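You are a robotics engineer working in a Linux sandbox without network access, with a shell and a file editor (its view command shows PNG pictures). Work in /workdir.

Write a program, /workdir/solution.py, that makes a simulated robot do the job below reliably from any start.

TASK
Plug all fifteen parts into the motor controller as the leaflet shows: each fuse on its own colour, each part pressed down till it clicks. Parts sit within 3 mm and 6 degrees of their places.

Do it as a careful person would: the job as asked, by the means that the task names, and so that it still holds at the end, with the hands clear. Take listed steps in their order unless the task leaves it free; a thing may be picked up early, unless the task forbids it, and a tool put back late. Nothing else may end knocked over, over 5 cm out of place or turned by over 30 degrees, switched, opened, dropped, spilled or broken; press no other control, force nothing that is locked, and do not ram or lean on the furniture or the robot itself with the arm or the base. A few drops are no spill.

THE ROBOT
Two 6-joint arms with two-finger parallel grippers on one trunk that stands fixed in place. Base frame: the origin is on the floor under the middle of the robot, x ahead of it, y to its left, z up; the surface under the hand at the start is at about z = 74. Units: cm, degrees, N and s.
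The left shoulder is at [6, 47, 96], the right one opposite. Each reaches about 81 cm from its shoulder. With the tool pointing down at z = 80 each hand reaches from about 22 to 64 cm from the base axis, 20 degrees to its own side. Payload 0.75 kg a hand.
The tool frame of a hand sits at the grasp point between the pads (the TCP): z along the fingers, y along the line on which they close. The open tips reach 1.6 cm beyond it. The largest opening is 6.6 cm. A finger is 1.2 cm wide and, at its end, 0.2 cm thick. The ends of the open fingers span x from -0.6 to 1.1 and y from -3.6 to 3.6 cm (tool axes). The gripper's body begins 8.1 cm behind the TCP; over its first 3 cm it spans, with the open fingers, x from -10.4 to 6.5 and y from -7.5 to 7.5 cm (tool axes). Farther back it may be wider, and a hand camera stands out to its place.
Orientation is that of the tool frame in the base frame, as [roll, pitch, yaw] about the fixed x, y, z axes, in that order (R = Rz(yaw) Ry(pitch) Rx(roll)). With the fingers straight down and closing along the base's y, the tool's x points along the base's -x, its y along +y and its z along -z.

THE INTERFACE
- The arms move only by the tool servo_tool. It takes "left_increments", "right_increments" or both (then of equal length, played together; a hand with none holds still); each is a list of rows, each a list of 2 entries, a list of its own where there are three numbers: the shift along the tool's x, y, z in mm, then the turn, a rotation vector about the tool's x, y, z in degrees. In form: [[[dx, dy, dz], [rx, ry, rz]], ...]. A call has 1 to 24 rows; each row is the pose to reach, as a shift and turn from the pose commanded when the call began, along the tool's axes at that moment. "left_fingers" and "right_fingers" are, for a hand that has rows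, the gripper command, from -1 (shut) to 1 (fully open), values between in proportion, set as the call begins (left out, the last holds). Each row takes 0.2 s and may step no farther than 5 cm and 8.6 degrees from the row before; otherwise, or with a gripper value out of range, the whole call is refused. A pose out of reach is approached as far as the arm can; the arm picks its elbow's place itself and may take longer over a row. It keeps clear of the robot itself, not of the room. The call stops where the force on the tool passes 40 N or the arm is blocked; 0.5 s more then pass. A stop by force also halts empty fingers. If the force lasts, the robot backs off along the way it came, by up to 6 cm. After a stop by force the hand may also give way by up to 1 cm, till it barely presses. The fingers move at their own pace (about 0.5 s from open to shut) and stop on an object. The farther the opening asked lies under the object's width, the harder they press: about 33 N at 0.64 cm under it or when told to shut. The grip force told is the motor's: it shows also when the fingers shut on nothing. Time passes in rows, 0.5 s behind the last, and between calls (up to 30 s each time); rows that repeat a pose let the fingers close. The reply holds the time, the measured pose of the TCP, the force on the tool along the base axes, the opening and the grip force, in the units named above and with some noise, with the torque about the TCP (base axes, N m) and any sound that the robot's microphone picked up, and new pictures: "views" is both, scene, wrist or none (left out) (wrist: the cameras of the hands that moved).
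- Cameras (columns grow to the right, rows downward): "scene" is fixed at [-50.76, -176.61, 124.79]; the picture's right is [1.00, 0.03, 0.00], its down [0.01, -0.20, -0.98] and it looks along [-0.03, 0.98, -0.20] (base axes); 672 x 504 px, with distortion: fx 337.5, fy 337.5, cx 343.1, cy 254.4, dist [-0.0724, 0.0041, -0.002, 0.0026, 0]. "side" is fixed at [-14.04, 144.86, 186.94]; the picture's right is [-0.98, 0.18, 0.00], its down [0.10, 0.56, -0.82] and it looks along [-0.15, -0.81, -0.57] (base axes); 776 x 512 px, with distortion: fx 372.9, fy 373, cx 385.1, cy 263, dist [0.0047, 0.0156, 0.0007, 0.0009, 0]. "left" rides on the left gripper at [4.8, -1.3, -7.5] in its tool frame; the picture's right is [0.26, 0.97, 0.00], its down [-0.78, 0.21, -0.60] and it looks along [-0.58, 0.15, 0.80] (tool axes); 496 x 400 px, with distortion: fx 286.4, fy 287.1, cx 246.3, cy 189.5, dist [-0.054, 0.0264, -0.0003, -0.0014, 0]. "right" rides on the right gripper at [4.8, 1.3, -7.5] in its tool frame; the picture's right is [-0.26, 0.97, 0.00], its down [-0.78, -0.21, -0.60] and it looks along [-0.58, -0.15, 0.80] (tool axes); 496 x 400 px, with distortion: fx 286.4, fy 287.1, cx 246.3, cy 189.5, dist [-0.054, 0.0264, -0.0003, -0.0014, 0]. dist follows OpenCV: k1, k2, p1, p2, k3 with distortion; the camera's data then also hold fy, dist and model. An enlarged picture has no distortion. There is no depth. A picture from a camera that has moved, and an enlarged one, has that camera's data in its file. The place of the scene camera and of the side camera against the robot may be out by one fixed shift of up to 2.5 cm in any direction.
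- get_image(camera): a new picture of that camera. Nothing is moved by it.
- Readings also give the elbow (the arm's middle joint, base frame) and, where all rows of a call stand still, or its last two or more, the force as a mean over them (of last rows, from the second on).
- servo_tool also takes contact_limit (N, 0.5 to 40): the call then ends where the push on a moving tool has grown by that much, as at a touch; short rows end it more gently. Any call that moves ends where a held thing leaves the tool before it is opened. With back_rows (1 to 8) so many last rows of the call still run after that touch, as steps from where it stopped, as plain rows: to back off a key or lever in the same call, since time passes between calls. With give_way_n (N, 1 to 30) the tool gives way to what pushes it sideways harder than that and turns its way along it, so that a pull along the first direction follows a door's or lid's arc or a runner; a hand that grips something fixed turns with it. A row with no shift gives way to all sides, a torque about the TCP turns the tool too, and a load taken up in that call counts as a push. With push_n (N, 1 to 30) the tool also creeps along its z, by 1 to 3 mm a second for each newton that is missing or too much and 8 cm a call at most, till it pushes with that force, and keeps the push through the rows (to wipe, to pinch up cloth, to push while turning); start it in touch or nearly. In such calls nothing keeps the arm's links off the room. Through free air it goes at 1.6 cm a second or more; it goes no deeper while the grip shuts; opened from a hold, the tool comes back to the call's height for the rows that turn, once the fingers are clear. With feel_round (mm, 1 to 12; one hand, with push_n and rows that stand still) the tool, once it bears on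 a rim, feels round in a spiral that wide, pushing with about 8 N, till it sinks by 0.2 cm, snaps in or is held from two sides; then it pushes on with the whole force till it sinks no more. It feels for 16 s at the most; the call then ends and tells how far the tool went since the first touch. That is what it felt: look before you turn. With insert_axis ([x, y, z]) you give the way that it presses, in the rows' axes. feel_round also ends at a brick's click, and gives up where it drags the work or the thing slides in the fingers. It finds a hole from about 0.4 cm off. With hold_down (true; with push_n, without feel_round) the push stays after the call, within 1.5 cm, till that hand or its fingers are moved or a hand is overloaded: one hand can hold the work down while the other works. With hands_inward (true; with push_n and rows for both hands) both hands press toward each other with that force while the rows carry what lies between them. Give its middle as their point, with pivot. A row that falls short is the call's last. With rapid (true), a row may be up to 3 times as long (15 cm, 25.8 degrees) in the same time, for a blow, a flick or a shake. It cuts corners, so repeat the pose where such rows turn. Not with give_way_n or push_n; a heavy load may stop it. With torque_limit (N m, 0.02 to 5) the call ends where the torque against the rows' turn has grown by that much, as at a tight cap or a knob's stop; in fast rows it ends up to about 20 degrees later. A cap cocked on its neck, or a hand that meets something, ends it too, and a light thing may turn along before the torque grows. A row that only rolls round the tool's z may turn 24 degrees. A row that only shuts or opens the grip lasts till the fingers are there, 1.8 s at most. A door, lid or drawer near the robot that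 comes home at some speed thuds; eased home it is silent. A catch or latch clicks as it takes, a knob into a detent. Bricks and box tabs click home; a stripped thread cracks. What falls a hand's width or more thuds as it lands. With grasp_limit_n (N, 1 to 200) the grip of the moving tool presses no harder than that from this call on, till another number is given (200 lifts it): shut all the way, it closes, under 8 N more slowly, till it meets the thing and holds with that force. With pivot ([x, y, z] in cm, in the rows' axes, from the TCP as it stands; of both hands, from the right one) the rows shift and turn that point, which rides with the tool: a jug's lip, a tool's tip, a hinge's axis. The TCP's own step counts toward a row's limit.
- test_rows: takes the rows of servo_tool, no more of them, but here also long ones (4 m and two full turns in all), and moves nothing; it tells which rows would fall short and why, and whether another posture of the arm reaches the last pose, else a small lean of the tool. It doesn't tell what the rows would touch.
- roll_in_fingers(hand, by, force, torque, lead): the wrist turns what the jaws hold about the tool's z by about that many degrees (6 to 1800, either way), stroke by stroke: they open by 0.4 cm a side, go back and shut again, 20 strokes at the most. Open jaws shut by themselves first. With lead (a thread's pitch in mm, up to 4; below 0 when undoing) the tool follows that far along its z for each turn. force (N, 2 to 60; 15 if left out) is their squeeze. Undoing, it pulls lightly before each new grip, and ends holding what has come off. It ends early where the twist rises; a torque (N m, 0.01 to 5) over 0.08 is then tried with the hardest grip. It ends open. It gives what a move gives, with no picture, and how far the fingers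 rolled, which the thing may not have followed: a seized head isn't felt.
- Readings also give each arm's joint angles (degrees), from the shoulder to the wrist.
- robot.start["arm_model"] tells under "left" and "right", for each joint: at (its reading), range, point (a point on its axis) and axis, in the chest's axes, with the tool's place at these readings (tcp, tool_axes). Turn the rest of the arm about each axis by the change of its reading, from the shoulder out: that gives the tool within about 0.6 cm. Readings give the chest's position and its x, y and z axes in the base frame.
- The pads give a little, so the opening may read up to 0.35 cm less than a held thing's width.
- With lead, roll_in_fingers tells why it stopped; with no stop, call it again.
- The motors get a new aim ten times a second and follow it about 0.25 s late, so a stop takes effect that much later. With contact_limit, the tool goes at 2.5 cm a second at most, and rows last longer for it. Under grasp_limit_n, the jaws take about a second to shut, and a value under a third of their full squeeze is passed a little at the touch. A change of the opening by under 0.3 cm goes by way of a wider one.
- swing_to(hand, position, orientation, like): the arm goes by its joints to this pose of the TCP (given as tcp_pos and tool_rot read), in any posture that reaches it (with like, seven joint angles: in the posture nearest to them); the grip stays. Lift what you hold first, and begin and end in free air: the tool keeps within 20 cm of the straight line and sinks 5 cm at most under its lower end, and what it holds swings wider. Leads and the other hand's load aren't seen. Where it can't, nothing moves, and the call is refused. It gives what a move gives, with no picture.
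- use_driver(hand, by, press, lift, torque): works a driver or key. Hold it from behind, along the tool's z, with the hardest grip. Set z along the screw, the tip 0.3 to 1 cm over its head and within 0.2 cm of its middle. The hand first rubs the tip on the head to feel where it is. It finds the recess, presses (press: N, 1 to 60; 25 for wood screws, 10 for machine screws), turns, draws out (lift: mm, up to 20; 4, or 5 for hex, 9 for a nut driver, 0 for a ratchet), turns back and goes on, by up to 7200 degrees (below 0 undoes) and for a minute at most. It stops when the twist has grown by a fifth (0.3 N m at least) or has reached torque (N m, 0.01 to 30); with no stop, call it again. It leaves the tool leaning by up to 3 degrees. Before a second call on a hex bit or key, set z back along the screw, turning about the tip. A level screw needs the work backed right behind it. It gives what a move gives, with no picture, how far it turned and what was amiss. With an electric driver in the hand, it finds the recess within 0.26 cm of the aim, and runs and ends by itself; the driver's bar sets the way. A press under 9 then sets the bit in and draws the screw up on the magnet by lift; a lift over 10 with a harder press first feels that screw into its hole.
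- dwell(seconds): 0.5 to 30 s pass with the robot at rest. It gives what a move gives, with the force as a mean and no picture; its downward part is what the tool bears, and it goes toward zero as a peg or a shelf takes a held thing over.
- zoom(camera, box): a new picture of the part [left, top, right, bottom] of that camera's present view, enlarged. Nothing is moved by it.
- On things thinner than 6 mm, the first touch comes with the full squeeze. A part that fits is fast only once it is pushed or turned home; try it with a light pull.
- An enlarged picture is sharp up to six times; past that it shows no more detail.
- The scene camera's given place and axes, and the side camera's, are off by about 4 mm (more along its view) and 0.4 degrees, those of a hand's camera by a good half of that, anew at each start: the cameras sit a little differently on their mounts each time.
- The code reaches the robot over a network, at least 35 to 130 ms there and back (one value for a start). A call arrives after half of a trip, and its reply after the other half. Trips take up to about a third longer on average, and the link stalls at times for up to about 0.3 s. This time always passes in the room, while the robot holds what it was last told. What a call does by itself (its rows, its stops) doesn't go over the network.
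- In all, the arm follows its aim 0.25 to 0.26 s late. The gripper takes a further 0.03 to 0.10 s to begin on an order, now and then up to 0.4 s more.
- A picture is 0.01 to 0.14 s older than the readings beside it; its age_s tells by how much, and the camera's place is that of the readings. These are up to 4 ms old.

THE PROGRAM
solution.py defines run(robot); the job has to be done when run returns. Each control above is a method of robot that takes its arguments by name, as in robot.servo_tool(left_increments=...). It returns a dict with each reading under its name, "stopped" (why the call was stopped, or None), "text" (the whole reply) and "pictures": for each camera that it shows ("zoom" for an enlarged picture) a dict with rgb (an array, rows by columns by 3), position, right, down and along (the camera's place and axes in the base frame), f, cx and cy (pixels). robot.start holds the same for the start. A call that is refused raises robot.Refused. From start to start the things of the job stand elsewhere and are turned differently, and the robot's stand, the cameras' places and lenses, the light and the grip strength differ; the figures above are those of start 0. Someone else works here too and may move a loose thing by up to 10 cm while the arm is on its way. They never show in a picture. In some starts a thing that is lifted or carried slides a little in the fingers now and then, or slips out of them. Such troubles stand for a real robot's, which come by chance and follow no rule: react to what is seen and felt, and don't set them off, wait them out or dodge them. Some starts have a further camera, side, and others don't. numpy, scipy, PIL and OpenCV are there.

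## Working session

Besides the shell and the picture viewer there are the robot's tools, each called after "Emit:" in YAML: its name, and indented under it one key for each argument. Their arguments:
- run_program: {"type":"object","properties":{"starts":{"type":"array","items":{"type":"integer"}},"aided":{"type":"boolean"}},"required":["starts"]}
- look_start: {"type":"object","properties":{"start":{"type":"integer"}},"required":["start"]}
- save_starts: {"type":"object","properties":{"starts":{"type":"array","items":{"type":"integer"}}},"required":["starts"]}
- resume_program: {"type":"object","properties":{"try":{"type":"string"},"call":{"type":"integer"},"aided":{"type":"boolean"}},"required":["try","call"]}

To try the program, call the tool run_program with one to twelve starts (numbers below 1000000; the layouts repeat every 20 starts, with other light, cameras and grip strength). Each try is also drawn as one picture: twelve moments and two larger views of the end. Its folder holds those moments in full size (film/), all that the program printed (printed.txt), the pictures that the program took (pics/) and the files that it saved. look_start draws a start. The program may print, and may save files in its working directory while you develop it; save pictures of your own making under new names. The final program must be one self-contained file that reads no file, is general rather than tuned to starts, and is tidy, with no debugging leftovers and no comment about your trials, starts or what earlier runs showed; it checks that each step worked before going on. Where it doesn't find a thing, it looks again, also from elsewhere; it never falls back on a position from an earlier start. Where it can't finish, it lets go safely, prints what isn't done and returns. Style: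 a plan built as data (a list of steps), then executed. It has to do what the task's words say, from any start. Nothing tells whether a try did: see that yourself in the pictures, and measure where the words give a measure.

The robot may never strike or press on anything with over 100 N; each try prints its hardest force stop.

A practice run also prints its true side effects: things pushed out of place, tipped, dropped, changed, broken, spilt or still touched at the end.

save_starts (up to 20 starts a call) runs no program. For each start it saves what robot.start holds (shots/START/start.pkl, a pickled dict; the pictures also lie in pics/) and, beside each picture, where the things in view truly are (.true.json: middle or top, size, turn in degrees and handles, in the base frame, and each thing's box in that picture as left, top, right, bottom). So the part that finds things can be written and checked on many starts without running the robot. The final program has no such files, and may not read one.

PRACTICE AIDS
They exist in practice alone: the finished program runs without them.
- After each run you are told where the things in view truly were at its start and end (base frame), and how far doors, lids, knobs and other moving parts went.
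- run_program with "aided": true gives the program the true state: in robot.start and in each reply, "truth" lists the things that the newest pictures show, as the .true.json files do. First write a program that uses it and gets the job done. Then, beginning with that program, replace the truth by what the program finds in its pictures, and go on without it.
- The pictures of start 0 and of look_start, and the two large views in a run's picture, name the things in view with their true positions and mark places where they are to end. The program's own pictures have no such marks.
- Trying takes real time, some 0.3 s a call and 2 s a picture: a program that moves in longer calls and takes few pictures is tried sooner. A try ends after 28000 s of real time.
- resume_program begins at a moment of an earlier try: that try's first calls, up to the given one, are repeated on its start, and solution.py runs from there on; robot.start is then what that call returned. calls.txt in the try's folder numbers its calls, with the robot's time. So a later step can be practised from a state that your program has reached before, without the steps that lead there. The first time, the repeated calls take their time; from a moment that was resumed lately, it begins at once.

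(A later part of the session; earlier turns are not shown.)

```bash
cd /workdir && cat src/g_work.py
```

```text
# ---------------------------------------------------------------------------
# Skills
# ---------------------------------------------------------------------------

TRAVEL_Z = 5.0
CLOSE, WIDE = 10.5, 25.0
FAINTLY_SEEN, SEEN, CLEARLY_SEEN = -0.2, 0.03, 0.12
SEARCH_PLACES = (2, 24), (2, 8), (-12, 24), (-12, 8), (-24, 8)
LIGHT_TOUCH = 2.5
TUGS = (0.5, 4), (0.3, 5), (0.1, 7), (0.5, 5), (0.1, 9), (0.3, 9), (0.1, 11)
PRESSES = 10, 17, 21, 25, 28, 31
GRIPPED = spread((0.2, 0.1, 0.2), 0.5)
SLIPPED = spread((0.3, 0.1, 0.3), (6, 10, 5))
SLIP_TURNS = ((0, 0), (0, 10), (0, -10), (7, 0), (-7, 0), (0, 22), (0, -22),
              (8, 12), (-8, 12), (8, -12), (-8, -12), (0, 38), (0, -38))


def slips(hand):
    """Where a held part may be, the likeliest first, and how far to search from there.

    It may have slid a little, stayed put while the fingers slid along it, or turned between them.
    """
    for guess in (hand.held(), hand.last_seen, hand.part.seat):
        if guess is not None and length(difference(guess, hand.held())[:3]) < 1.5:
            yield guess, (12, 6, 3)
    pivot = pose(hand.tool()[:3, :3], apply(hand.held(), hand.part.kind.middle))
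    for roll, lean in SLIP_TURNS:
        yield pivot @ turn("x", roll) @ turn("y", lean) @ inverse(pivot) @ hand.held(), (50, 12, 6, 3)


class Worker:
    """Both hands at the bench."""

    def __init__(self, robot):
        self.link = Link(robot)
        self.hands = [Hand(self.link, side) for side in ("left", "right")]
        self.bench = Bench(self.hands)
        self.tries_with_grasp, self.troubled, self.doubts = 0, False, []

    def other(self, hand):
        return self.hands[hand is self.hands[0]]

    def holder(self):
        return next((hand for hand in self.hands if hand.part), None)

    # Moving about

    def lifted(self, hand, tool):
        """A pose raised until the hand and what it holds pass over everything."""
        points = hand_points(FULL_OPENING)[0]
        if hand.part:
            points = np.vstack([points, apply(hand.in_hand, hand.part.kind.shape.points)])
        return hand.within_reach(shift(z=max(0, TRAVEL_Z - apply(tool, points)[:, 2].min())) @ tool)

    def travel(self, hand, goal, opening=None):
        """Go up, across and down to a pose."""
        start = hand.tool()
        legs = [(self.lifted(hand, start), 10), (self.lifted(hand, goal), 18), (goal, 7)]
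        legs = [leg for leg, (before, _) in zip(legs, [(start, 0)] + legs) if length(difference(leg[0], before)) > 0.01]
        hand.move(*(leg[0] for leg in legs), speed=[leg[1] for leg in legs], opening=opening)

    def stand_aside(self, hand):
        goal = self.bench.tray @ shift(-12, hand.sign * 26, 10) @ pointing(-hand.sign * 45, 20)
        if length(difference(goal, hand.tool())) > 2:
            self.travel(hand, goal)

    # Looking

    def register(self, hand, view):
        """Find from a view where the hand is. If it does not fit, the camera's whole picture is tried first."""
        if not self.bench.register(hand, view):
            hand.calibration.loosen(0.5)
            if not self.bench.register(hand, hand.picture(), 90):
                raise Trouble(f"the {hand.side} camera does not see the kit where it was")
            self.bench.register(hand, view, 12)
        return view

    def look(self, hand, at=None, span=WIDE):
        return self.register(hand, hand.picture(at, span))

    def survey(self, at, span):
        """Two views of a place from different sides, by the hand on whose side it lies."""
        hand, views = self.hands[int(at[1] < 0)], []
        self.bench.go_by_nearest(at)
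        self.stand_aside(self.other(hand))
        x, y, _ = hand.outward(at)
        for distance, aside, highest in ((31, 25, 55), (27, -15, 42)):
            goals = [hand.viewpoint(at, distance, np.arctan2(y, x) / DEG + hand.sign * aside, elevation)
                     for elevation in range(highest, 20, -4)]
            self.travel(hand, hand.easiest(goals), FULL_OPENING)
            view = self.look(hand, at, max(span, WIDE))
            if span < WIDE:
                view = hand.picture(at, span)
                view.foreground = self.bench.fingers()
            views.append(view)
        return views

    def free_hands(self):
        for hand in self.hands:
            hand.move(shift(38, hand.sign * 30, 100) @ DOWN, opening=FULL_OPENING)
            hand.synchronise()

    def find_kit(self, side):
        """Find the main board with one hand's camera, and learn from it how that arm truly moves."""
        hand = self.hands[side == "right"]
        hand.calibration = Calibration(hand.chain, np.eye(4))
        for x, y, z in ((43, 4, 100), (40, 0, 100), (46, 10, 100), (34, -4, 100), (36, 14, 106)):
            hand.move(shift(x, hand.sign * y, z) @ pointing(-hand.sign * 15, 12))
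            view = hand.picture()
            find_mount(hand, view)
            if first_calibration(hand, view):
                break
        else:
            raise Trouble("the main board is not to be seen")
        self.bench.register(hand, view, 12)
        for y, distance, azimuth, elevation in ((6, 27, 0, 50), (3, 21, 50, 32), (8, 19, 0, 30)):
            hand.move(hand.viewpoint([0, hand.sign * y, 0], distance, -hand.sign * azimuth, elevation))
            if not self.bench.register(hand, hand.picture(), 24):
                self.look(hand)
        self.stand_aside(hand)

    def find_parts(self):
        """Look over both pads, and then wherever else it takes."""
        for x, y, *_ in PADS[::-1]:
            views = self.survey(apply(self.bench.tray, [x - 1, y, 0]), WIDE + 2)
            for kind in self.bench.missing():
                sighting = self.bench.find(kind, views)
                if sighting.merit > CLEARLY_SEEN:
                    self.bench.parts.append(Part(kind, sighting.pose))
        self.search_for_missing()

    def search_for_missing(self):
        for kind in self.bench.missing():
            self.search(kind)

    def search(self, kind):
        """Look for a part, first where it was last, then all over the kit and round it."""
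        places = [apply(self.bench.tray, [x, side * y, 0]) for x, y in SEARCH_PLACES for side in (-1, 1)]
        if kind in self.bench.last_poses:
            last = apply(self.bench.last_poses[kind], kind.middle) * [1, 1, 0]
            places = [last] + sorted(places, key=lambda place: length(place - last))
        for place in places:
            sighting = self.bench.find(kind, self.survey(place, WIDE), anyhow=True)
            if sighting.merit > FAINTLY_SEEN:
                sighting = self.bench.find(kind, self.survey(apply(sighting.pose, kind.middle), CLOSE), anyhow=True)
                if sighting.merit > CLEARLY_SEEN:
                    return self.bench.add_stray(kind, sighting.pose)
        raise Trouble(f"a {kind.name} is nowhere to be seen")

    def locate(self, part, views):
        """Fit a standing part's pose anew. Tells whether it shows."""
        guesses = [(part.pose, 14), (part.pose, 40)] + [(part.seat, 6)] * bool(part.socket)
        sighting = max((self.bench.sight(part.kind, guess, views, spread(0.3, 4), part, reaches=(reach, 10, 4))
                        for guess, reach in guesses), key=lambda each: each.merit)
        if sighting.merit > SEEN:
            part.pose = sighting.pose
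        return sighting.merit > SEEN

    def review(self, socket):
        """Have a close look at what is in a socket already. If it has come out, it is sought anew."""
        part = self.bench.part_in(socket)
        if part and not self.locate(part, self.survey(part.middle(), CLOSE)):
            part.clicked = False
            self.bench.forget(part)

    def look_over_board(self):
        """Note the sockets whose parts do not look home."""
        self.doubts = []
        for y in (6, -6):
            views = self.survey(np.array([0.0, y, 0]), WIDE)
            for part in [part for part in self.bench.parts if part.socket.y * y > 0]:
                sighting = self.bench.sight(part.kind, part.pose, views, spread(0.1, 1), part)
                if sighting.merit < SEEN or length(difference(sighting.pose, part.seat)[:3]) > SEATED_WITHIN:
                    self.doubts.append(part.socket.name)

    def inspect(self, hand):
        """Find with both cameras how the part sits in the hand. Gives how far that is from what was thought."""
        kind, watcher = hand.part.kind, self.other(hand)
        if not hand.holds():
            raise Trouble(f"the {kind.name} has left the fingers")
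        before = hand.held()
        at = apply(before, [0, 0, 0.3])
        views = [each.picture(at, CLOSE) for each in (hand, watcher)]
        for each, view in zip((hand, watcher), views):
            each.calibration.loosen(0.03)
            self.register(each, view)
        axes = hand.tool()[:3, :3]
        best = self.bench.sight(kind, hand.held(), views, GRIPPED, axes=axes, reaches=(12, 6, 3))
        for guess, reaches in slips(hand):
            sighting = self.bench.sight(kind, guess, views, SLIPPED, axes=axes, reaches=reaches)
            if sighting.merit > best.merit + 0.03:
                best = sighting
            if best.edges > 0.57:
                break
        if best.edges < 0.4:
            raise Trouble(f"the {kind.name} sits wrongly in the fingers")
        hand.last_seen = unspun(kind, best.pose, before)
        hand.in_hand = inverse(hand.tool()) @ hand.last_seen
        return length(difference(best.pose, before)[:3])

    # Handling

    def grip(self, grasp, part):
        """Come down on a part by sight, and take hold of it."""
        hand, kind = grasp.hand, part.kind
        ground = self.bench.surface(part.middle())
        freedom = IN_FOAM if part.pose[2, 3] < ground - 0.4 else ON_SURFACE
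        self.bench.go_by_nearest(part.middle())
        self.stand_aside(self.other(hand))
        self.travel(hand, shift(z=2.5) @ part.pose @ grasp.tool, grasp.width + grasp.leeway.room)
        for span, least_merit, height in ((WIDE, SEEN, 0.8), (14.5, FAINTLY_SEEN, 0)):
            view = self.look(hand, part.middle(), span)
            sighting = self.bench.sight(kind, part.pose, [view], freedom, part, reaches=(30, 10, 4))
            if sighting.merit < least_merit and sighting.edges < 0.5:
                self.bench.forget(part)
                raise Trouble(f"the {kind.name} is not where it was")
            part.pose = sighting.pose
            goal = part.pose @ grasp.tool
            hand.move(shift(z=height) @ goal, speed=4)
        for _ in range(2):
            if np.all(np.abs(difference(goal, hand.tool())[:3]) < [0.2, 0.15, 0.2]):
                break
            hand.move(goal, speed=3)
        if not hand.squeeze() or abs(hand.reading("opening") - grasp.width) > 0.35:
            self.bench.forget(part)
            raise Trouble(f"the fingers did not take the {kind.name}")
        in_hand = inverse(hand.tool()) @ part.pose
        across = apply(in_hand, grasp.points)[:, 1]
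        hand.in_hand = shift(y=-(across.min() + across.max()) / 2) @ in_hand
        hand.part, hand.band, hand.last_seen = part, grasp.band, part.pose
        part.pose, self.tries_with_grasp = None, 0

    def pull_up(self, hand, height):
        """Draw the part up in short tugs: a soft arm whose aim runs far ahead pulls askew, and the pins bind."""
        part, goal = hand.part, hand.tool()[2, 3] + height
        for each in self.hands:
            each.calibration.loosen(0.05)
        with suppress(Trouble):
            for lead, force in TUGS:
                hand.move(hand.within_reach(shift(z=lead) @ hand.tool()), speed=3 * lead, force=force * UP)
                if hand.tool()[2, 3] > goal:
                    return
        self.let_go(hand)
        self.bench.forget(part)
        raise Trouble(f"the {part.kind.name} did not come up")

    def watch(self, hand, place):
        """Set the other hand's camera on a place at which this hand holds its part."""
        watcher = self.other(hand)
        goals = [watcher.viewpoint(apply(place, UP / 2), 25 + back, -watcher.sign * 68, 28 - back / 2)
                 for back in range(9)]
        self.travel(watcher, watcher.easiest(goals), FULL_OPENING)
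        self.look(watcher, place[:3, 3])
        self.inspect(hand)

    def bring(self, hand, place):
        self.bench.go_by(BOARD)
        self.stand_aside(self.other(hand))
        self.travel(hand, shift(z=1.4) @ place @ inverse(hand.in_hand))
        self.watch(hand, place)

    def hover(self, hand, place):
        """Hold the part just above a place and a little short of it, till the pictures agree with the readings."""
        for _ in range(4):
            hand.carry(shift(*(0.55 * UP - 0.15 * hand.outward(place[:3, 3]))) @ place, speed=3)
            if self.inspect(hand) < 0.2:
                break

    def let_go(self, hand):
        """Take the load off the part, ease the grip, open and rise."""
        part = hand.part
        hand.press([1, 1])
        hand.press([1], grasp_limit_n=1)
        part.pose, hand.part, hand.in_hand = hand.held(), None, None
        hand.press([1, 1], opening=hand.reading("opening") + (ROOM_AT_SOCKET if part.socket else FINGER_ROOM))
        hand.move(shift(z=2.5) @ hand.tool(), speed=5)
        part.clicked &= self.link.latch != "out"

    def release(self, hand):
        """Let go of the part and see how it stands. If it seems to lean in its socket, see it from more sides."""
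        part = hand.part
        self.let_go(hand)
        for each in self.hands:
            each.calibration.loosen(0.05)
        views = [self.look(each, part.middle(), CLOSE) for each in self.hands]
        if not self.locate(part, views):
            self.bench.forget(part)
            raise Trouble(f"the {part.kind.name} did not stay as it was put")
        if part.clicked and not part.sits():
            self.locate(part, views + self.survey(part.middle(), CLOSE))

    def set_down(self, hand, place):
        self.bring(hand, place)
        self.hover(hand, place)
        hand.carry(shift(z=-0.15) @ place, speed=1.5)
        hand.slide(np.zeros(3), -LIGHT_TOUCH * UP, 1)
        self.release(hand)

    def lay_down(self, hand):
        """Put the part beside the board just as it is held, and have it sought anew."""
        part = hand.part
        attitude = pose((pointing(-hand.sign * 30, 25) @ hand.in_hand)[:3, :3])
        place = self.bench.resting(part.kind, self.bench.free_spot(part), attitude)
        self.bench.go_by(BOARD)
        self.stand_aside(self.other(hand))
        self.travel(hand, place @ inverse(hand.in_hand))
        self.let_go(hand)
        self.bench.forget(part)

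    def insert(self, hand, socket, seat):
        """Land the part on its socket and press it home. Each new try allows for how the last one missed."""
        part = hand.part
        aim = mouth = shift(z=part.kind.depth) @ seat
        self.bring(hand, mouth)
        for _ in range(5):
            self.hover(hand, aim)
            if not (Hold(hand).is_square() and hand.reaches(seat @ inverse(hand.in_hand))):
                raise Trouble(f"the {part.kind.name} has turned in the fingers")
            hand.carry(shift(*(-0.1 * UP - 0.06 * hand.outward(aim[:3, 3]))) @ aim, speed=1.5)
            aim = shift(*(difference(mouth, hand.held())[:2] / 2)) @ aim
            if self.enter(hand, mouth):
                self.press_home(hand, socket, seat)
            if part.socket:
                return self.release(hand)
            hand.press([0])
            self.pull_up(hand, mouth[2, 3] + 0.2 - hand.held()[2, 3])
        raise Trouble(f"the {part.kind.name} does not go into {socket.name}")

    def enter(self, hand, mouth):
        """Stroke the part lightly across the slot of its socket. Tells whether it has dropped in."""
        if length(difference(mouth, hand.held())[:2]) > 0.28:
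            return False
        stroke, push, rows = np.zeros(3), np.zeros(3), 1
        for strokes in range(5):
            hand.slide(stroke, push - LIGHT_TOUCH * UP, rows)
            self.inspect(hand)
            way = difference(mouth, hand.held())[:3]
            off, sunk = length(way[:2]), way[2]
            if sunk > 0.25 or off > 0.32:
                return off < 0.2
            if sunk > 0.08 and off < 0.1:
                break
            along = unit(way * [1, 1, 0])
            stroke, push, rows = (off + 0.06) * along, (1.5 + 6 * off * strokes) * along, 3
        return off < 0.12

    def press_home(self, hand, socket, seat):
        """Press harder and harder while the part stays straight, till it clicks.

        Each press ends eased off, since nothing is heard between two calls.
        """
        part, times_down, self.link.latch = hand.part, 0, None
        for force in PRESSES:
            try:
                hand.press([force] * 4 + [0.6 * force])
            finally:
                if self.link.latch == "in":
                    part.socket, part.seat, part.clicked = socket, seat, True
            if part.clicked:
                hand.press([min(force, 21)] * 2 + [10])
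                self.inspect(hand)
                return self.straighten(hand, seat)
            self.inspect(hand)
            way = difference(hand.held(), seat)
            if way[2] < 0.45 and length(way[:2]) < 0.2:
                part.socket, part.seat = socket, seat
            if length(way[:2]) > 0.25 or length(way[3:]) > 10 * DEG:
                return
            if length(way[3:]) > 3.5 * DEG:
                self.straighten(hand, seat)
            times_down += way[2] < 0.13
            if times_down > 1 and force > 25:
                break
        if part.socket and way[2] < 0.2:
            self.try_by_pull(hand)

    def try_by_pull(self, hand):
        """The part looks home, but no click was heard: see whether its socket holds it against a light pull."""
        part = hand.part
        hand.press([0])
        hand.move(shift(z=0.3) @ hand.tool(), speed=1, force=3 * UP)
        self.inspect(hand)
        part.clicked = difference(hand.held(), part.seat)[2] < 0.2
        if part.clicked:
            return hand.press([20, 20, 10])
        part.socket = None
        self.pull_up(hand, part.kind.depth)
        self.lay_down(hand)
        raise Trouble(f"the {part.kind.name} did not hold")

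    def straighten(self, hand, seat):
        """Set a part upright that leans in its socket. A knob cannot lean on its shaft."""
        upright = pose(seat[:3, :3], hand.held()[:3, 3])
        if hand.part.kind is not KNOB and length(difference(upright, hand.held())) > 2 * DEG:
            hand.carry(upright, speed=1, force=-6 * UP)

    def settle(self, part):
        """Take a new grip on a part that sticks in its socket, set it upright and press it down."""
        for leeway in (ROOMY, TIGHT):
            options = grasps_at(self.hands, part.kind, part.pose, leeway)
            grasp = best_move(self.bench, part, part.pose, options, part.seat, True).grasp
            if grasp:
                break
        else:
            raise Trouble(f"there is no way to get at the {part.kind.name}")
        hand = grasp.hand
        self.grip(grasp, part)
        part.settlings += 1
        self.watch(hand, part.seat)
        self.straighten(hand, part.seat)
        if part.clicked:
            hand.press([16] * 3)
        else:
            self.press_home(hand, part.socket, part.seat)
        self.release(hand)

    def pick(self, socket):
        """Take up a part for a socket, one that lies about before one that is packed. Gives where it goes next."""
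        part = max((part for part in self.bench.parts if part.kind is socket.kind and not part.socket),
                   key=lambda part: (self.bench.surface(part.middle()) != PAD_Z, part.pose[1, 3]))
        for leeway in (ROOMY, TIGHT, CRAMPED):
            move = next_move(self.bench, part, grasps_at(self.hands, part.kind, part.pose, leeway), socket)
            if move.grasp:
                self.grip(move.grasp, part)
                self.pull_up(move.grasp.hand, 0.85)
                return move
        self.bench.forget(part)
        raise Trouble(f"there is no way to take the {part.kind.name}")

    def plug_in(self, name):
        socket = SOCKETS[name]
        self.review(socket)
        for _ in range(7):
            self.search_for_missing()
            hand, part = self.holder(), self.bench.part_in(socket)
            if part:
                if part.clicked and part.sits():
                    return
                self.settle(part)
                continue
            if hand:
                self.tries_with_grasp += 1
                options = [(0, Hold(hand))] if self.tries_with_grasp < 4 else []
                move = next_move(self.bench, hand.part, options, socket, self.tries_with_grasp < 2)
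            else:
                move = self.pick(socket)
            if move.plugging:
                self.insert(move.grasp.hand, socket, move.place)
            elif move.grasp:
                self.set_down(move.grasp.hand, move.place)
            else:
                self.lay_down(hand)
        raise Trouble(f"no part sits right in {name} yet")

    def recover(self):
        """After a trouble: get both hands into free air, the upper one first, and see where the board is."""
        for hand in sorted(self.hands, key=lambda each: -each.tool()[2, 3]):
            if hand.part and not hand.holds():
                hand.part.pose = hand.held()
                self.bench.forget(hand.part)
                hand.part = hand.in_hand = None
            if hand.part and hand.part.socket:
                self.let_go(hand)
            elif hand.part:
                self.pull_up(hand, 1.2)
            else:
                hand.press([-2, -2], opening=hand.reading("opening") + 1)
            above = self.lifted(hand, hand.tool())
            hand.move(above, hand.within_reach(shift(0, 5 * hand.sign, 3) @ above), speed=6)
        for hand in self.hands:
            hand.synchronise()
        if self.bench.landmark:
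            hand = self.other(self.holder())
            self.bench.go_by(BOARD)
            self.stand_aside(self.other(hand))
            self.travel(hand, hand.viewpoint(self.bench.tray[:3, 3], 38, -hand.sign * 35, 45), FULL_OPENING)
            self.bench.follow_board(hand.picture())

    def clear_doubts(self):
        while self.doubts:
            self.plug_in(self.doubts[0])
            self.doubts.pop(0)

    def withdraw(self):
        """Put down what is still held, and take both hands clear."""
        if self.holder():
            self.lay_down(self.holder())
        if self.bench.landmark:
            for hand in self.hands:
                self.stand_aside(hand)
```

```bash
cd /workdir && cat src/h_plan.py src/b_kit.py
```

```text
# ---------------------------------------------------------------------------
# The plan
# ---------------------------------------------------------------------------

@dataclass
class Step:
    what: str
    skill: object
    arguments: tuple = ()
    tries: int = 2


PLAN = ([Step("raise the hands", Worker.free_hands)]
        + [Step(f"find the board with the {side} hand", Worker.find_kit, (side,)) for side in ("left", "right")]
        + [Step("find the parts", Worker.find_parts)]
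        + [Step(f"plug a {socket.kind.name} into {name}", Worker.plug_in, (name,), tries=10)
           for name, socket in SOCKETS.items()]
        + [Step("look over the board", Worker.look_over_board),
           Step("attend to the parts in doubt", Worker.clear_doubts, tries=10)])
LAST_STEP = Step("take the hands clear", Worker.withdraw, tries=3)


def attempt(worker, step):
    """Carry out a step, recovering from troubles. Tells whether it worked."""
    for _ in range(step.tries):
        try:
            if worker.troubled:
                worker.recover()
                worker.troubled = False
            step.skill(worker, *step.arguments)
            return True
        except (Trouble, cv2.error, np.linalg.LinAlgError) as trouble:
            print(f"While trying to {step.what}: {trouble}")
            worker.troubled = True
    return False


def run(robot):
    worker, steps = Worker(robot), list(PLAN)
    while steps and attempt(worker, steps[0]):
        steps.pop(0)
    if not attempt(worker, LAST_STEP):
        steps.append(LAST_STEP)
    print("Not done: " + "; ".join(step.what for step in steps) if steps else "All fifteen parts have clicked home.")


# ---------------------------------------------------------------------------
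# What the kit and the fingers look like.
# The board's frame: origin in the middle of its face, x toward the motor sockets, z up.
# A part's frame: origin at its foot, axes as the board's once it is plugged in.
# ---------------------------------------------------------------------------

BOARD_GREEN = (40, 70, 42), (54, 94, 56)
WOOD = plain((190, 148, 95))
MAT_BLUE = WOOD[0], (130, 146, 150)
PAD_PINK = (118, 72, 71), (217, 141, 132)
BLACK = (17, 16, 14), (43, 39, 34)
SLOT = plain((10, 9, 8))
SOCKET_RED = (70, 12, 8), (184, 42, 33)
SOCKET_GREEN = (36, 77, 30), (100, 176, 84)
PLUG_GREEN = (45, 82, 33), (76, 133, 62)
ORANGE = (145, 71, 19), (224, 128, 37)
PURPLE = (48, 22, 50), (66, 36, 68)
NAVY = (18, 28, 55), (39, 62, 110)
DARK_RED = (88, 26, 20), (135, 34, 26)
METAL = (92, 76, 76), (128, 120, 104)
FIN = (78, 72, 63), (130, 114, 102)
WHITE = (125, 113, 92), (190, 185, 158)
FUSE_PAINTS = {"red": ((92, 17, 11), (172, 44, 33)), "blue": ((26, 50, 82), (52, 94, 143)),
               "yellow": ((130, 97, 14), (201, 161, 23))}
GOLD = (85, 70, 20), (190, 145, 55)
BLADE = (48, 60, 44), (128, 120, 104)
GREY = 78, 84, 84
PRINT = plain((140, 155, 130))
FINGER = plain((30, 26, 21))

BOARD_SIZE = 16.4, 24.4
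PADS = [(1.02, y, 21.0, 14.9) for y in (22.04, -22.04)]
MAT = 1.0, 0, 30.0, 60.0
TABLE_Z, MAT_Z, PAD_Z, SOCKET_Z = -2.42, -1.42, -0.42, 0.86
PIN_LENGTH, PIN_PITCH = 0.8, 0.254


def slotted(x, y, size_x, size_y, paint=BLACK, slot=SLOT, wall=0.21):
    return (block(x, y, size_x, size_y, 0, SOCKET_Z, paint)
            + patch(rectangle(x, y, size_x - 2 * wall, size_y - 2 * wall), SOCKET_Z, slot))


def printed_frame(size_x, size_y, line=0.08):
    return [face for side in (1, -1) for outline in (rectangle(side * size_x / 2, 0, line, size_y + line),
                                                     rectangle(0, side * size_y / 2, size_x - line, line))
            for face in patch(outline, 0, PRINT)]


def header(x, count, paint=BLACK):
    """A row of pins under a module."""
    faces = block(x, 0, 0.25, count * PIN_PITCH, PIN_LENGTH, 1.04, paint)
    for y in (np.arange(count) - (count - 1) / 2) * PIN_PITCH:
        faces += block(x, y, 0.07, 0.07, 0, PIN_LENGTH, GOLD)[:4]
    return faces


def heat_sink():
    faces, outline = block(0, 0, 1.14, 1.22, 1.2, 1.43, METAL), rectangle(0, 1.865, 1.14, 0.87)[::-1]
    for y in np.arange(-2, 3) * 0.27:
        faces += solid(np.insert(outline, 1, y - 0.07, 1), np.insert(outline, 1, y + 0.07, 1), plain(FIN[1]), FIN)
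    return faces


@dataclass(eq=False)
class Kind:
    """A kind of part.

    bands: the ranges of height at which the fingers can hold it, the first being for plugging it in
    floor: how low on it the fingertips may be as it goes home
    holds: the directions, in degrees from its y, across which it can be held
    twins: the turns that leave it looking the same
    depth: how far it goes into its socket
    rests: the attitudes in which it can be put down
    """
    name: str
    paint: tuple
    faces: list
    socket: list
    bands: list
    floor: float
    holds: tuple = (0, 90)
    twins: tuple = (0,)
    depth: float = PIN_LENGTH
    seat_z: float = SOCKET_Z - PIN_LENGTH
    in_foam: float = 0.75
    rests: tuple = (np.eye(4), turn("y", 90), turn("y", -90))

    def __post_init__(self):
        self.shape = Shape(self.faces)
        self.middle = np.array([0, 0, (self.bands[-1][0] + self.shape.high[2]) / 2])
        self.radius = length(self.shape.points - self.middle).max()


def fuse(colour):
    paint = FUSE_PAINTS[colour]
    socket = patch(rectangle(0, 0, 2.24, 1.82), 0, paint) + block(0, 0, 1.82, 0.53, 0, SOCKET_Z, BLACK)
    faces = (block(0, 0, 1.8, 0.44, 0.8, 1.8, paint) + block(0, 0, 1.9, 0.52, 1.8, 2.0, paint)
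             + patch(rectangle(0, 0, 0.7, 0.36), 2.0, None))
    for x in (-0.46, 0.46):
        faces += block(x, 0, 0.52, 0.07, 0, PIN_LENGTH, BLADE)
        socket += patch(rectangle(x, 0, 0.54, 0.18), SOCKET_Z, SLOT)
    return Kind(colour + " fuse", paint, faces, socket,
                bands=[(0.8, 2.0)], floor=1.05, twins=(0, 180), rests=(turn("x", 90), turn("x", -90)))


PLUG = Kind("terminal plug", PLUG_GREEN,
            block(0, 0, 1.19, 2.07, 0.8, 2.4, PLUG_GREEN) + block(0, 0, 0.58, 1.55, 0, 0.8, PLUG_GREEN)
            + [face for y in (-0.75, -0.25, 0.25, 0.75) for face in patch(circle(0, y, 0.38, 6), 2.43, WHITE)],
            slotted(0, 0, 1.08, 2.08, SOCKET_GREEN, plain((26, 66, 21)), 0.23) + printed_frame(2.38, 2.48),
            bands=[(0.8, 2.4)], floor=1.1, holds=(0, 90, 30, -30), twins=(0, 180))
RELAY = Kind("relay", ORANGE,
             block(0, 0, 2.0, 2.68, 0.8, 1.22, BLACK) + block(0, 0, 2.0, 2.63, 1.22, 4.16, ORANGE)
             + block(0, 0.65, 1.4, 0.1, 0, 0.8, BLADE) + block(0, -0.65, 1.4, 0.1, 0, 0.8, BLADE),
             slotted(0, 0.65, 1.89, 0.61) + slotted(0, -0.65, 1.89, 0.61) + printed_frame(2.47, 3.07),
             bands=[(1.2, 3.6)], floor=2.0, twins=(0, 180))
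DRIVER = Kind("driver", PURPLE,
              header(0.635, 8, SOCKET_RED) + header(-0.635, 6) + block(0, 0, 1.58, 2.12, 1.04, 1.2, PURPLE)
              + patch(rectangle(0.66, 0, 0.2, 2.06), 1.2, plain(DARK_RED[0])) + heat_sink(),
              slotted(0.635, 0, 0.62, 2.33, SOCKET_RED, plain(SOCKET_RED[0])) + slotted(-0.635, 0, 0.62, 1.82)
              + printed_frame(2.39, 2.47),
              bands=[(1.35, 2.3), (1.04, 1.2)], floor=1.6)
PROCESSOR = Kind("processor", NAVY,
                 header(0.89, 16) + header(-0.89, 12) + block(0, 0, 2.18, 4.74, 1.04, 1.22, NAVY)
                 + block(0, -0.7, 1.57, 2.56, 1.22, 1.78, METAL) + block(0, 2.09, 0.81, 0.8, 1.22, 1.49, METAL)
                 + patch(rectangle(0, 1.13, 0.53, 0.53), 1.27, BLACK),
                 slotted(0.89, 0, 0.62, 4.35) + slotted(-0.89, 0, 0.62, 3.34) + printed_frame(2.55, 5.29),
                 bands=[(1.04, 1.22)], floor=0.55)
DISPLAY = Kind("display", DARK_RED,
               header(1.02, 10) + header(-1.02, 6) + block(0, 0, 2.56, 4.59, 1.04, 1.22, DARK_RED)
               + block(0.33, 0, 1.92, 4.2, 1.22, 1.97, WHITE) + patch(rectangle(0.33, 0, 1.68, 3.98), 1.97, BLACK),
               slotted(1.02, 0, 0.62, 2.83) + slotted(-1.02, 0, 0.62, 1.82) + printed_frame(2.96, 4.97),
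               bands=[(1.04, 1.22)], floor=0.55)
KNOB = Kind("knob", BLACK,
            prism(circle(0, 0, 1.96), 0, 1.62, BLACK) + patch(circle(0, 0, 1.52), 1.62, WHITE),
            block(0, 0, 1.4, 1.4, 0, SOCKET_Z, (BOARD_GREEN[1], WHITE[1]))
            + prism(circle(0, 0, 0.6, 12), SOCKET_Z, 1.9, WHITE),
            bands=[(0, 1.6)], floor=0.5, holds=tuple(range(0, 180, 15)), twins=tuple(range(0, 360, 15)),
            depth=1.0, seat_z=0.92, in_foam=0)
FUSES = {colour: fuse(colour) for colour in FUSE_PAINTS}


@dataclass(eq=False)
class Socket:
    name: str
    kind: Kind
    x: float
    y: float

    def __post_init__(self):
        self.faces = [(corners + [self.x, self.y, 0], colour) for corners, colour in self.kind.socket]
        self.shape = Shape([face for face in self.faces if face[0][:, 2].max() > 0.1])
        self.seat = shift(self.x, self.y, self.kind.seat_z)


# The board as the leaflet draws it: each socket's name, what goes there, and its place.
SOCKETS = {entry[0]: Socket(*entry) for entry in [
    ("MOTOR 3", PLUG, 5.6, 0.8), ("MOTOR 2", PLUG, 5.6, 5.0), ("MOTOR 1", PLUG, 5.6, 9.2),
    ("RELAY 1", RELAY, 5.6, -4.4), ("RELAY 2", RELAY, 5.6, -9.6),
    ("DRIVER 1", DRIVER, 0.2, 9.2), ("DRIVER 2", DRIVER, 0.2, 5.0), ("DRIVER 3", DRIVER, 0.2, 0.8),
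    ("10 A", FUSES["red"], 0.4, -3.6), ("15 A", FUSES["blue"], 0.4, -7.0), ("20 A", FUSES["yellow"], 0.4, -10.4),
    ("PROCESSOR", PROCESSOR, -5.0, 8.2), ("DISPLAY", DISPLAY, -5.0, 0.8),
    ("SPEED", KNOB, -5.0, -5.0), ("TORQUE", KNOB, -5.0, -9.8),
]}

BOARD = Shape(block(0, 0, *BOARD_SIZE, -0.16, 0, BOARD_GREEN)
              + block(0, 0, 17.0, 25.0, MAT_Z, -0.6, None)
              + [face for screw in rectangle(0, 0, 15.2, 23.2) for face in patch(circle(*screw, 0.54, 8), 0.08, WHITE)]
              + [face for socket in SOCKETS.values() for face in socket.faces])
TRAY = Shape(block(*MAT, TABLE_Z, MAT_Z, MAT_BLUE) + patch(rectangle(-2, 0, 44, 62), TABLE_Z, WOOD)
             + [face for pad in PADS for face in block(*pad, MAT_Z, PAD_Z, PAD_PINK)]
             + patch(rectangle(1, 14, 21, 1.2), MAT_Z, None) + patch(rectangle(1, -14, 21, 1.2), MAT_Z, None))
BACKDROP = Shape(patch(rectangle(0, 0, 400, 400)[::-1], 60, plain((150, 150, 150))))


def fingertips(opening):
    """The wedge-shaped ends of both fingers, in the tool frame."""
    faces = []
    for side in (1, -1):
        root, tip = (level(rectangle(x, side * (opening / 2 + y), size_x, size_y), z)
                     for x, y, size_x, size_y, z in ((-0.02, 1.57, 4.32, 2.05, -4.4), (0.39, 0.04, 1.0, 0.12, 1.6)))
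        faces += solid(root, tip, FINGER)
    return Shape(faces)


def knuckles(opening):
    """The rest of the fingers, as far as the hand's camera sees it."""
    outline = np.array([(-1.6, -4.3), (1.7, -3.5), (2.5, -4.0), (2.9, -4.8), (2.6, -5.7), (1.2, -7.2), (-1.7, -9)])
    faces = []
    for side in (1, -1):
        low, high = sorted(side * (opening / 2 + y) for y in (0.4, 2.6))
        faces += solid(np.insert(outline, 1, low, 1), np.insert(outline, 1, high, 1), None)
    return Shape(faces)
```

```bash
cd /workdir && cat src/d_hand.py
```

```text
# ---------------------------------------------------------------------------
# The arms
# ---------------------------------------------------------------------------

DOWN = pose(np.diag([-1.0, 1.0, -1.0]))
FULL_OPENING, THIN, FIRM_GRIP = 6.6, 0.6, 15
MOST_ROWS, ROW_SECONDS = 24, 0.2
STRAIGHTEST_ELBOW = 22 * DEG

# How the soft joints trail their aims. A joint's lever is how far the tool rises per radian.
SAG_PER_LEVER = np.array([0, 2.13, 1.37, 2.2, 0.76, 0]) * DEG / 100
DEAD_BAND = np.array([0.15, 0.23, 0, 0.19, 0.21, 0.2]) * DEG
DEAD_BAND_PER_LEVER = np.array([0, 1.16, 1.37, 0, 0, 0]) * DEG / 100
GIVE_PER_TORQUE = np.array([0.25, 0.235, 0.147, 0.59, 0.59, 1]) * DEG / 100


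class Trouble(Exception):
    """A step did not work."""


def pointing(yaw, tilt):
    """The tool's attitude, leaning from straight down toward the direction yaw."""
    return turn("z", yaw) @ turn("y", -tilt) @ DOWN


def between(start, end, share):
    return moved(start, difference(end, start) * share)


def shares(start, end, cm, degrees):
    """Where to divide the way between two poses, so that no step is longer than this."""
    way = difference(end, start)
    count = int(max(length(way[:3]) / cm, length(way[3:]) / (degrees * DEG))) + 1
    return np.arange(1, count + 1) / count


def subdivided(first, poses, cm, degrees):
    return [between(start, end, share) for start, end in zip([first] + poses, poses)
            for share in shares(start, end, cm, degrees)]


class Link:
    """The robot, its newest readings, and whether the last latch that it heard went in or came out."""

    def __init__(self, robot):
        self.robot, self.readings, self.latch = robot, dict(robot.start), None

    def call(self, name, **arguments):
        try:
            reply = getattr(self.robot, name)(**arguments)
        except self.robot.Refused as refusal:
            raise Trouble(f"{name} was refused: {refusal}") from refusal
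        self.readings.update(reply)
        for sound, latch in (("snap", "in"), ("click", "in"), ("pop", "out")):
            if sound in str(reply.get("heard")):
                self.latch = latch
        return reply


class Chain:
    """The six joints of an arm, as the motors read them. At zero readings the arm points straight up."""

    def __init__(self, start, side):
        model = start["arm_model"][side]
        chest = shift(*start["chest position"])
        self.used = [i for i, (low, high) in enumerate(model["range"]) if high > low]
        self.range = np.radians(model["range"])[self.used]
        self.range[2, 0] = STRAIGHTEST_ELBOW
        self.points = apply(chest, model["point"])[self.used]
        self.axes = unit(np.array(model["axis"])[self.used])
        self.tool = chest @ shift(*model["tcp"])
        tool, axes, self.points = self._joints(-np.radians(model["at"])[self.used])
        self.tool, self.axes = shift(*tool[:3, 3]), np.round(axes)
        self.shoulder, elbow, wrist = self.points[[1, 2, 4]]
        self.upper, self.fore, self.hand = length([elbow - self.shoulder, wrist - elbow, tool[:3, 3] - wrist])
        self.crook = np.arcsin((elbow - self.shoulder)[0] / self.upper)

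    def _joints(self, angles):
        frame, axes, points = np.eye(4), [], []
        for axis, point, angle in zip(self.axes, self.points, angles):
            axes.append(frame[:3, :3] @ axis)
            points.append(apply(frame, point))
            rotation = turn_matrix(axis * angle)
            frame = frame @ pose(rotation, point - rotation @ point)
        return frame @ self.tool, np.array(axes), np.array(points)

    def forward(self, angles):
        return self._joints(angles)[0]

    def slopes(self, angles):
        """The tool's twist for each joint's turn."""
        tool, axes, points = self._joints(angles)
        return np.c_[np.cross(axes, tool[:3, 3] - points), axes].T

    def backward(self, goal):
        """The joint angles for a pose, with the elbow up; stretched if the pose is too far."""
        wrist = apply(goal, [0, 0, -self.hand]) - self.shoulder
        upper, fore = self.upper, self.fore
        bend = np.arccos(np.clip((wrist @ wrist - upper ** 2 - fore ** 2) / (2 * upper * fore), -1, 1))
        lean = np.arctan2(length(wrist[:2]), wrist[2]) - np.arctan2(np.sin(bend), upper / fore + np.cos(bend))
        bearing = np.arctan2(wrist[1], wrist[0])
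        rest = turn("y", -(lean + bend) / DEG) @ turn("z", -bearing / DEG) @ goal
        return self.axes.sum(1) * [bearing, lean - self.crook, bend + self.crook, np.arctan2(rest[1, 2], rest[0, 2]),
                                   np.arccos(np.clip(rest[2, 2], -1, 1)), np.arctan2(rest[2, 1], -rest[2, 0])]


class Calibration:
    """A Kalman filter for where the tool truly is, in the board's frame, at given joint angles.

    Its state: the joints' offsets and gains, the place of the arm's foot, and a rest that holds locally.
    """

    MIDDLE = np.array([0, 0.8, 1.1, 0, 0.7, 0])
    REST = spread(0.12, 0.3)

    def __init__(self, chain, board):
        self.chain, self.base = chain, inverse(board)
        self.state = np.zeros(24)
        self.covariance = np.diag(np.r_[(np.array([1, 1.5, 2, 3.5, 3.5, 3.5]) * DEG) ** 2, np.full(6, 0.012 ** 2),
                                        np.diag(spread((4, 4, 1), (0.4, 0.4, 6))), np.diag(self.REST)])
        self.last_seen = np.zeros(6)

    def tool(self, angles, state=None):
        offsets, gains, foot, rest = np.reshape(self.state if state is None else state, (4, 6))
        frame = self.chain.forward(angles + offsets + gains * (angles - self.MIDDLE))
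        return from_twist(foot) @ self.base @ frame @ from_twist(rest)

    def angles(self, goal):
        """The readings at which the tool is at a goal."""
        offsets, gains, foot, rest = np.reshape(self.state, (4, 6))
        angles = self.chain.backward(inverse(from_twist(foot) @ self.base) @ goal @ inverse(from_twist(rest)))
        return (angles - offsets + gains * self.MIDDLE) / (1 + gains)

    def _slopes(self, angles):
        undo = inverse(self.tool(angles))
        return np.array([to_twist(undo @ self.tool(angles, self.state + step)) for step in np.eye(24) * 1e-4]).T / 1e-4

    def predict(self, angles):
        """Let the local rest fade with the way gone. Gives the covariance of the tool's pose, in its axes."""
        keep = 0.9 * np.exp(-length(angles - self.last_seen) / 0.5)
        fading = np.r_[np.ones(18), np.full(6, keep)]
        self.state, self.last_seen = self.state * fading, angles
        self.covariance = self.covariance * np.outer(fading, fading)
        self.covariance[18:, 18:] += (1 - keep ** 2) * self.REST
        slopes = self._slopes(angles)
        return slopes @ self.covariance @ slopes.T

    def loosen(self, cm):
        """Allow for the kit having slid on the table."""
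        self.covariance[12:18, 12:18] += spread((cm, cm, 0), (0, 0, 2 * cm))

    def reframe(self, change):
        foot = from_twist(self.state[12:18])
        self.base = inverse(foot) @ change @ foot @ self.base

    def update(self, angles, seen, covariance):
        slopes = self._slopes(angles)
        expected = slopes @ self.covariance @ slopes.T
        gain = self.covariance @ slopes.T @ np.linalg.inv(expected)
        for _ in range(3):
            self.state = self.state + gain @ to_twist(inverse(self.tool(angles)) @ seen)
        self.covariance = self.covariance - gain @ (expected - covariance) @ gain.T


class Hand:
    """An arm with its gripper and camera. Its poses are in the board's frame."""

    def __init__(self, link, side):
        self.link, self.side = link, side
        self.sign = 1 if side == "left" else -1
        self.chain = Chain(link.robot.start, side)
        self.calibration = Calibration(self.chain, np.eye(4))
        self.lens = link.robot.start["pictures"][side]
        axes = Rotation.from_matrix(np.transpose([self.lens[key] for key in ("right", "down", "along")]))
        self.mount = inverse(self.read_pose()) @ pose(axes.as_matrix(), self.lens["position"])
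        self.command = self.read_pose()
        self.part = self.in_hand = self.band = self.last_seen = None

    def reading(self, name):
        return self.link.readings[f"{self.side}_{name}"]

    def read_pose(self):
        attitude = Rotation.from_euler("xyz", self.reading("tool_rot"), degrees=True)
        return pose(attitude.as_matrix(), self.reading("tcp_pos"))

    def angles(self):
        """The joint angles, refined by the tool's position, which reads finer."""
        angles = np.radians(self.reading("joint angles"))[self.chain.used]
        miss = self.reading("tcp_pos") - self.chain.forward(angles)[:3, 3]
        return angles + np.linalg.pinv(self.chain.slopes(angles)[:3]) @ miss

    def tool(self):
        return self.calibration.tool(self.angles())

    def holds(self):
        return self.reading("opening") > 0.2

    def held(self):
        return self.tool() @ self.in_hand

    def fingers(self):
        opening, tool = self.reading("opening"), self.tool()
        return [(fingertips(opening), tool), (knuckles(opening), tool)]

    def reaches(self, tool):
        """Whether a pose lies within the joints' ranges, or no farther outside them than the present one."""
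        low, high = self.chain.range.T
        angles, now = self.calibration.angles(tool), self.angles()
        return np.all((angles > np.minimum(low, now - 2 * DEG)) & (angles < np.maximum(high, now + 2 * DEG)))

    def within_reach(self, tool):
        """A pose, or the like of it with the joints brought into their ranges."""
        low, high = (self.chain.range + [DEG, -DEG]).T
        return self.calibration.tool(np.clip(self.calibration.angles(tool), low, high))

    def strain(self, tool):
        """How awkward a pose is for the arm; infinite if it cannot work there."""
        _, shoulder, elbow, roll, wrist, twist = self.calibration.angles(tool) / DEG
        if shoulder > 68 or elbow < 30 or not 12 < wrist < 120 or abs(roll) > 130 or abs(twist) > 168:
            return np.inf
        excesses = (shoulder - 54) / 6, shoulder - 64, (60 - elbow) / 11, (30 - wrist) / 10
        return sum(max(excess, 0) ** 2 for excess in excesses)

    def easiest(self, goals):
        """The first of some poses that is not awkward; failing that, the least awkward."""
        return min(goals, key=lambda goal: max(self.strain(goal), 2))

    def viewpoint(self, target, distance, azimuth, elevation):
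        """The tool's pose at which the camera faces a point."""
        attitude = pointing(azimuth - self.sign * 14.5, 53 - elevation)
        return shift(*(target - apply(attitude @ self.mount, [0, 0, distance]))) @ attitude

    def picture(self, at=None, span=np.inf):
        """A view of the hand's camera, enlarged to show a span (cm) round a point."""
        camera = self.tool() @ self.mount
        size = np.array(self.lens["rgb"].shape[1::-1])
        middle = half = size / 2
        if at is not None:
            half = half * np.clip(span * self.lens["f"] / length(at - camera[:3, 3]) / size[0], 1 / 6, 1)
            middle = np.clip(View(self.lens, camera).project(at), half, size - half)
        box = [int(round(edge)) for edge in np.r_[middle - half, middle + half]]
        return View(self.link.call("zoom", camera=self.side, box=box)["pictures"]["zoom"], camera)

    def synchronise(self):
        """In free air: make the commanded pose, from which all rows count, a known one."""
        goal = shift(z=1) @ self.read_pose()
        self.link.call("swing_to", hand=self.side, position=goal[:3, 3].tolist(), orientation=self.reading("tool_rot"))
        self.command = goal

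    def outward(self, point):
        """The level direction from the shoulder to a point."""
        return unit((point - apply(self.calibration.base, self.chain.shoulder)) * [1, 1, 0])

    def _aim(self, angles, sides=0.0, force=(0, 0, 0)):
        """The command that brings the joints to these angles from these sides, and pushes with a force."""
        slopes = self.chain.slopes(angles)[:3]
        torques = (self.read_pose() @ inverse(self.tool()))[:3, :3] @ force @ slopes
        aim = (angles + slopes[2] * SAG_PER_LEVER + torques * GIVE_PER_TORQUE
               + sides * (DEAD_BAND + np.abs(slopes[2]) * DEAD_BAND_PER_LEVER))
        return self.chain.forward(np.clip(aim, *(self.chain.range + [0.6 * DEG, -0.6 * DEG]).T))

    def _send(self, aims, opening=None, **options):
        rows = subdivided(self.command, aims, 4.9, 8.4)
        if opening is not None:
            options[self.side + "_fingers"] = float(np.clip(2 * opening / FULL_OPENING - 1, -1, 1))
        for first in range(0, len(rows), MOST_ROWS):
            batch = rows[first:first + MOST_ROWS]
            twists = [to_twist(inverse(self.command) @ row) for row in batch]
            options[self.side + "_increments"] = [[(t[:3] * 10).tolist(), (t[3:] / DEG).tolist()] for t in twists]
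            reply = self.link.call("servo_tool", **options)
            if reply["stopped"] or "out of reach" in reply["text"]:
                self.command = self.read_pose()
                raise Trouble(reply["stopped"] or f"the {self.side} hand cannot reach there")
            self.command = batch[-1]

    def move(self, *goals, speed=16.0, opening=None, force=(0, 0, 0)):
        """Go through poses on straight lines (cm/s), taking up the joints' dead bands first."""
        if not all(self.reaches(goal) for goal in goals):
            raise Trouble(f"the {self.side} hand cannot reach there")
        aims, angles = [], self.angles()
        for goal, pace in zip(goals, np.broadcast_to(speed, len(goals))):
            start, end = angles, self.calibration.angles(goal)
            first, last = self.chain.forward(start), self.chain.forward(end)
            stages = shares(first, last, pace * ROW_SECONDS, 7)
            for share in stages:
                attitude = self.chain.forward(start + share * (end - start))[:3, :3]
                ahead = self.chain.backward(pose(attitude, between(first, last, share)[:3, 3]))
                sides = np.clip((ahead - angles) * len(stages) / (0.1 * DEG), -1, 1)
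                if share == stages[0]:
                    aims.append(self._aim(angles, sides))
                aims.append(self._aim(ahead, sides, force))
                angles = ahead
        self._send(aims, opening)

    def carry(self, *goals, **options):
        """Move the held part through poses."""
        self.move(*(goal @ inverse(self.in_hand) for goal in goals), **options)

    def slide(self, way, force, rows=3):
        """Go a short way while pushing with a force, the shoulder always ready to sink."""
        start = self.angles()
        change = self.calibration.angles(shift(*way) @ self.tool()) - start
        sides = np.clip(change / (0.1 * DEG), -1, 1)
        sides[1] = 1
        self._send([self._aim(start + change * row / rows, sides, force) for row in range(rows + 1)])

    def press(self, forces, **options):
        """Stay in place and bear down with one force (N) after another, changing gently."""
        aims = [self._aim(self.angles(), force=-force * UP) for force in forces]
        self._send(subdivided(self.command, aims, 0.8, 8), **options)

    def squeeze(self):
        """Close slowly, so as not to drive pins into the foam, and then hard. Tells whether the grip is firm.

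        On a thin part, the full force needs a short run-up.
        """
        for _ in range(3):
            self.press([1.5] * 3, opening=0, grasp_limit_n=4)
            if self.reading("grip_force") > 1:
                break
        for run_up in (self.reading("opening") < THIN, False, True):
            if run_up:
                self.press([1.5] * 2, opening=self.reading("opening") + 0.4, grasp_limit_n=200)
            self.press([1.5] * 3, opening=0, grasp_limit_n=200)
            if self.reading("grip_force") > FIRM_GRIP:
                return True
        return False
```

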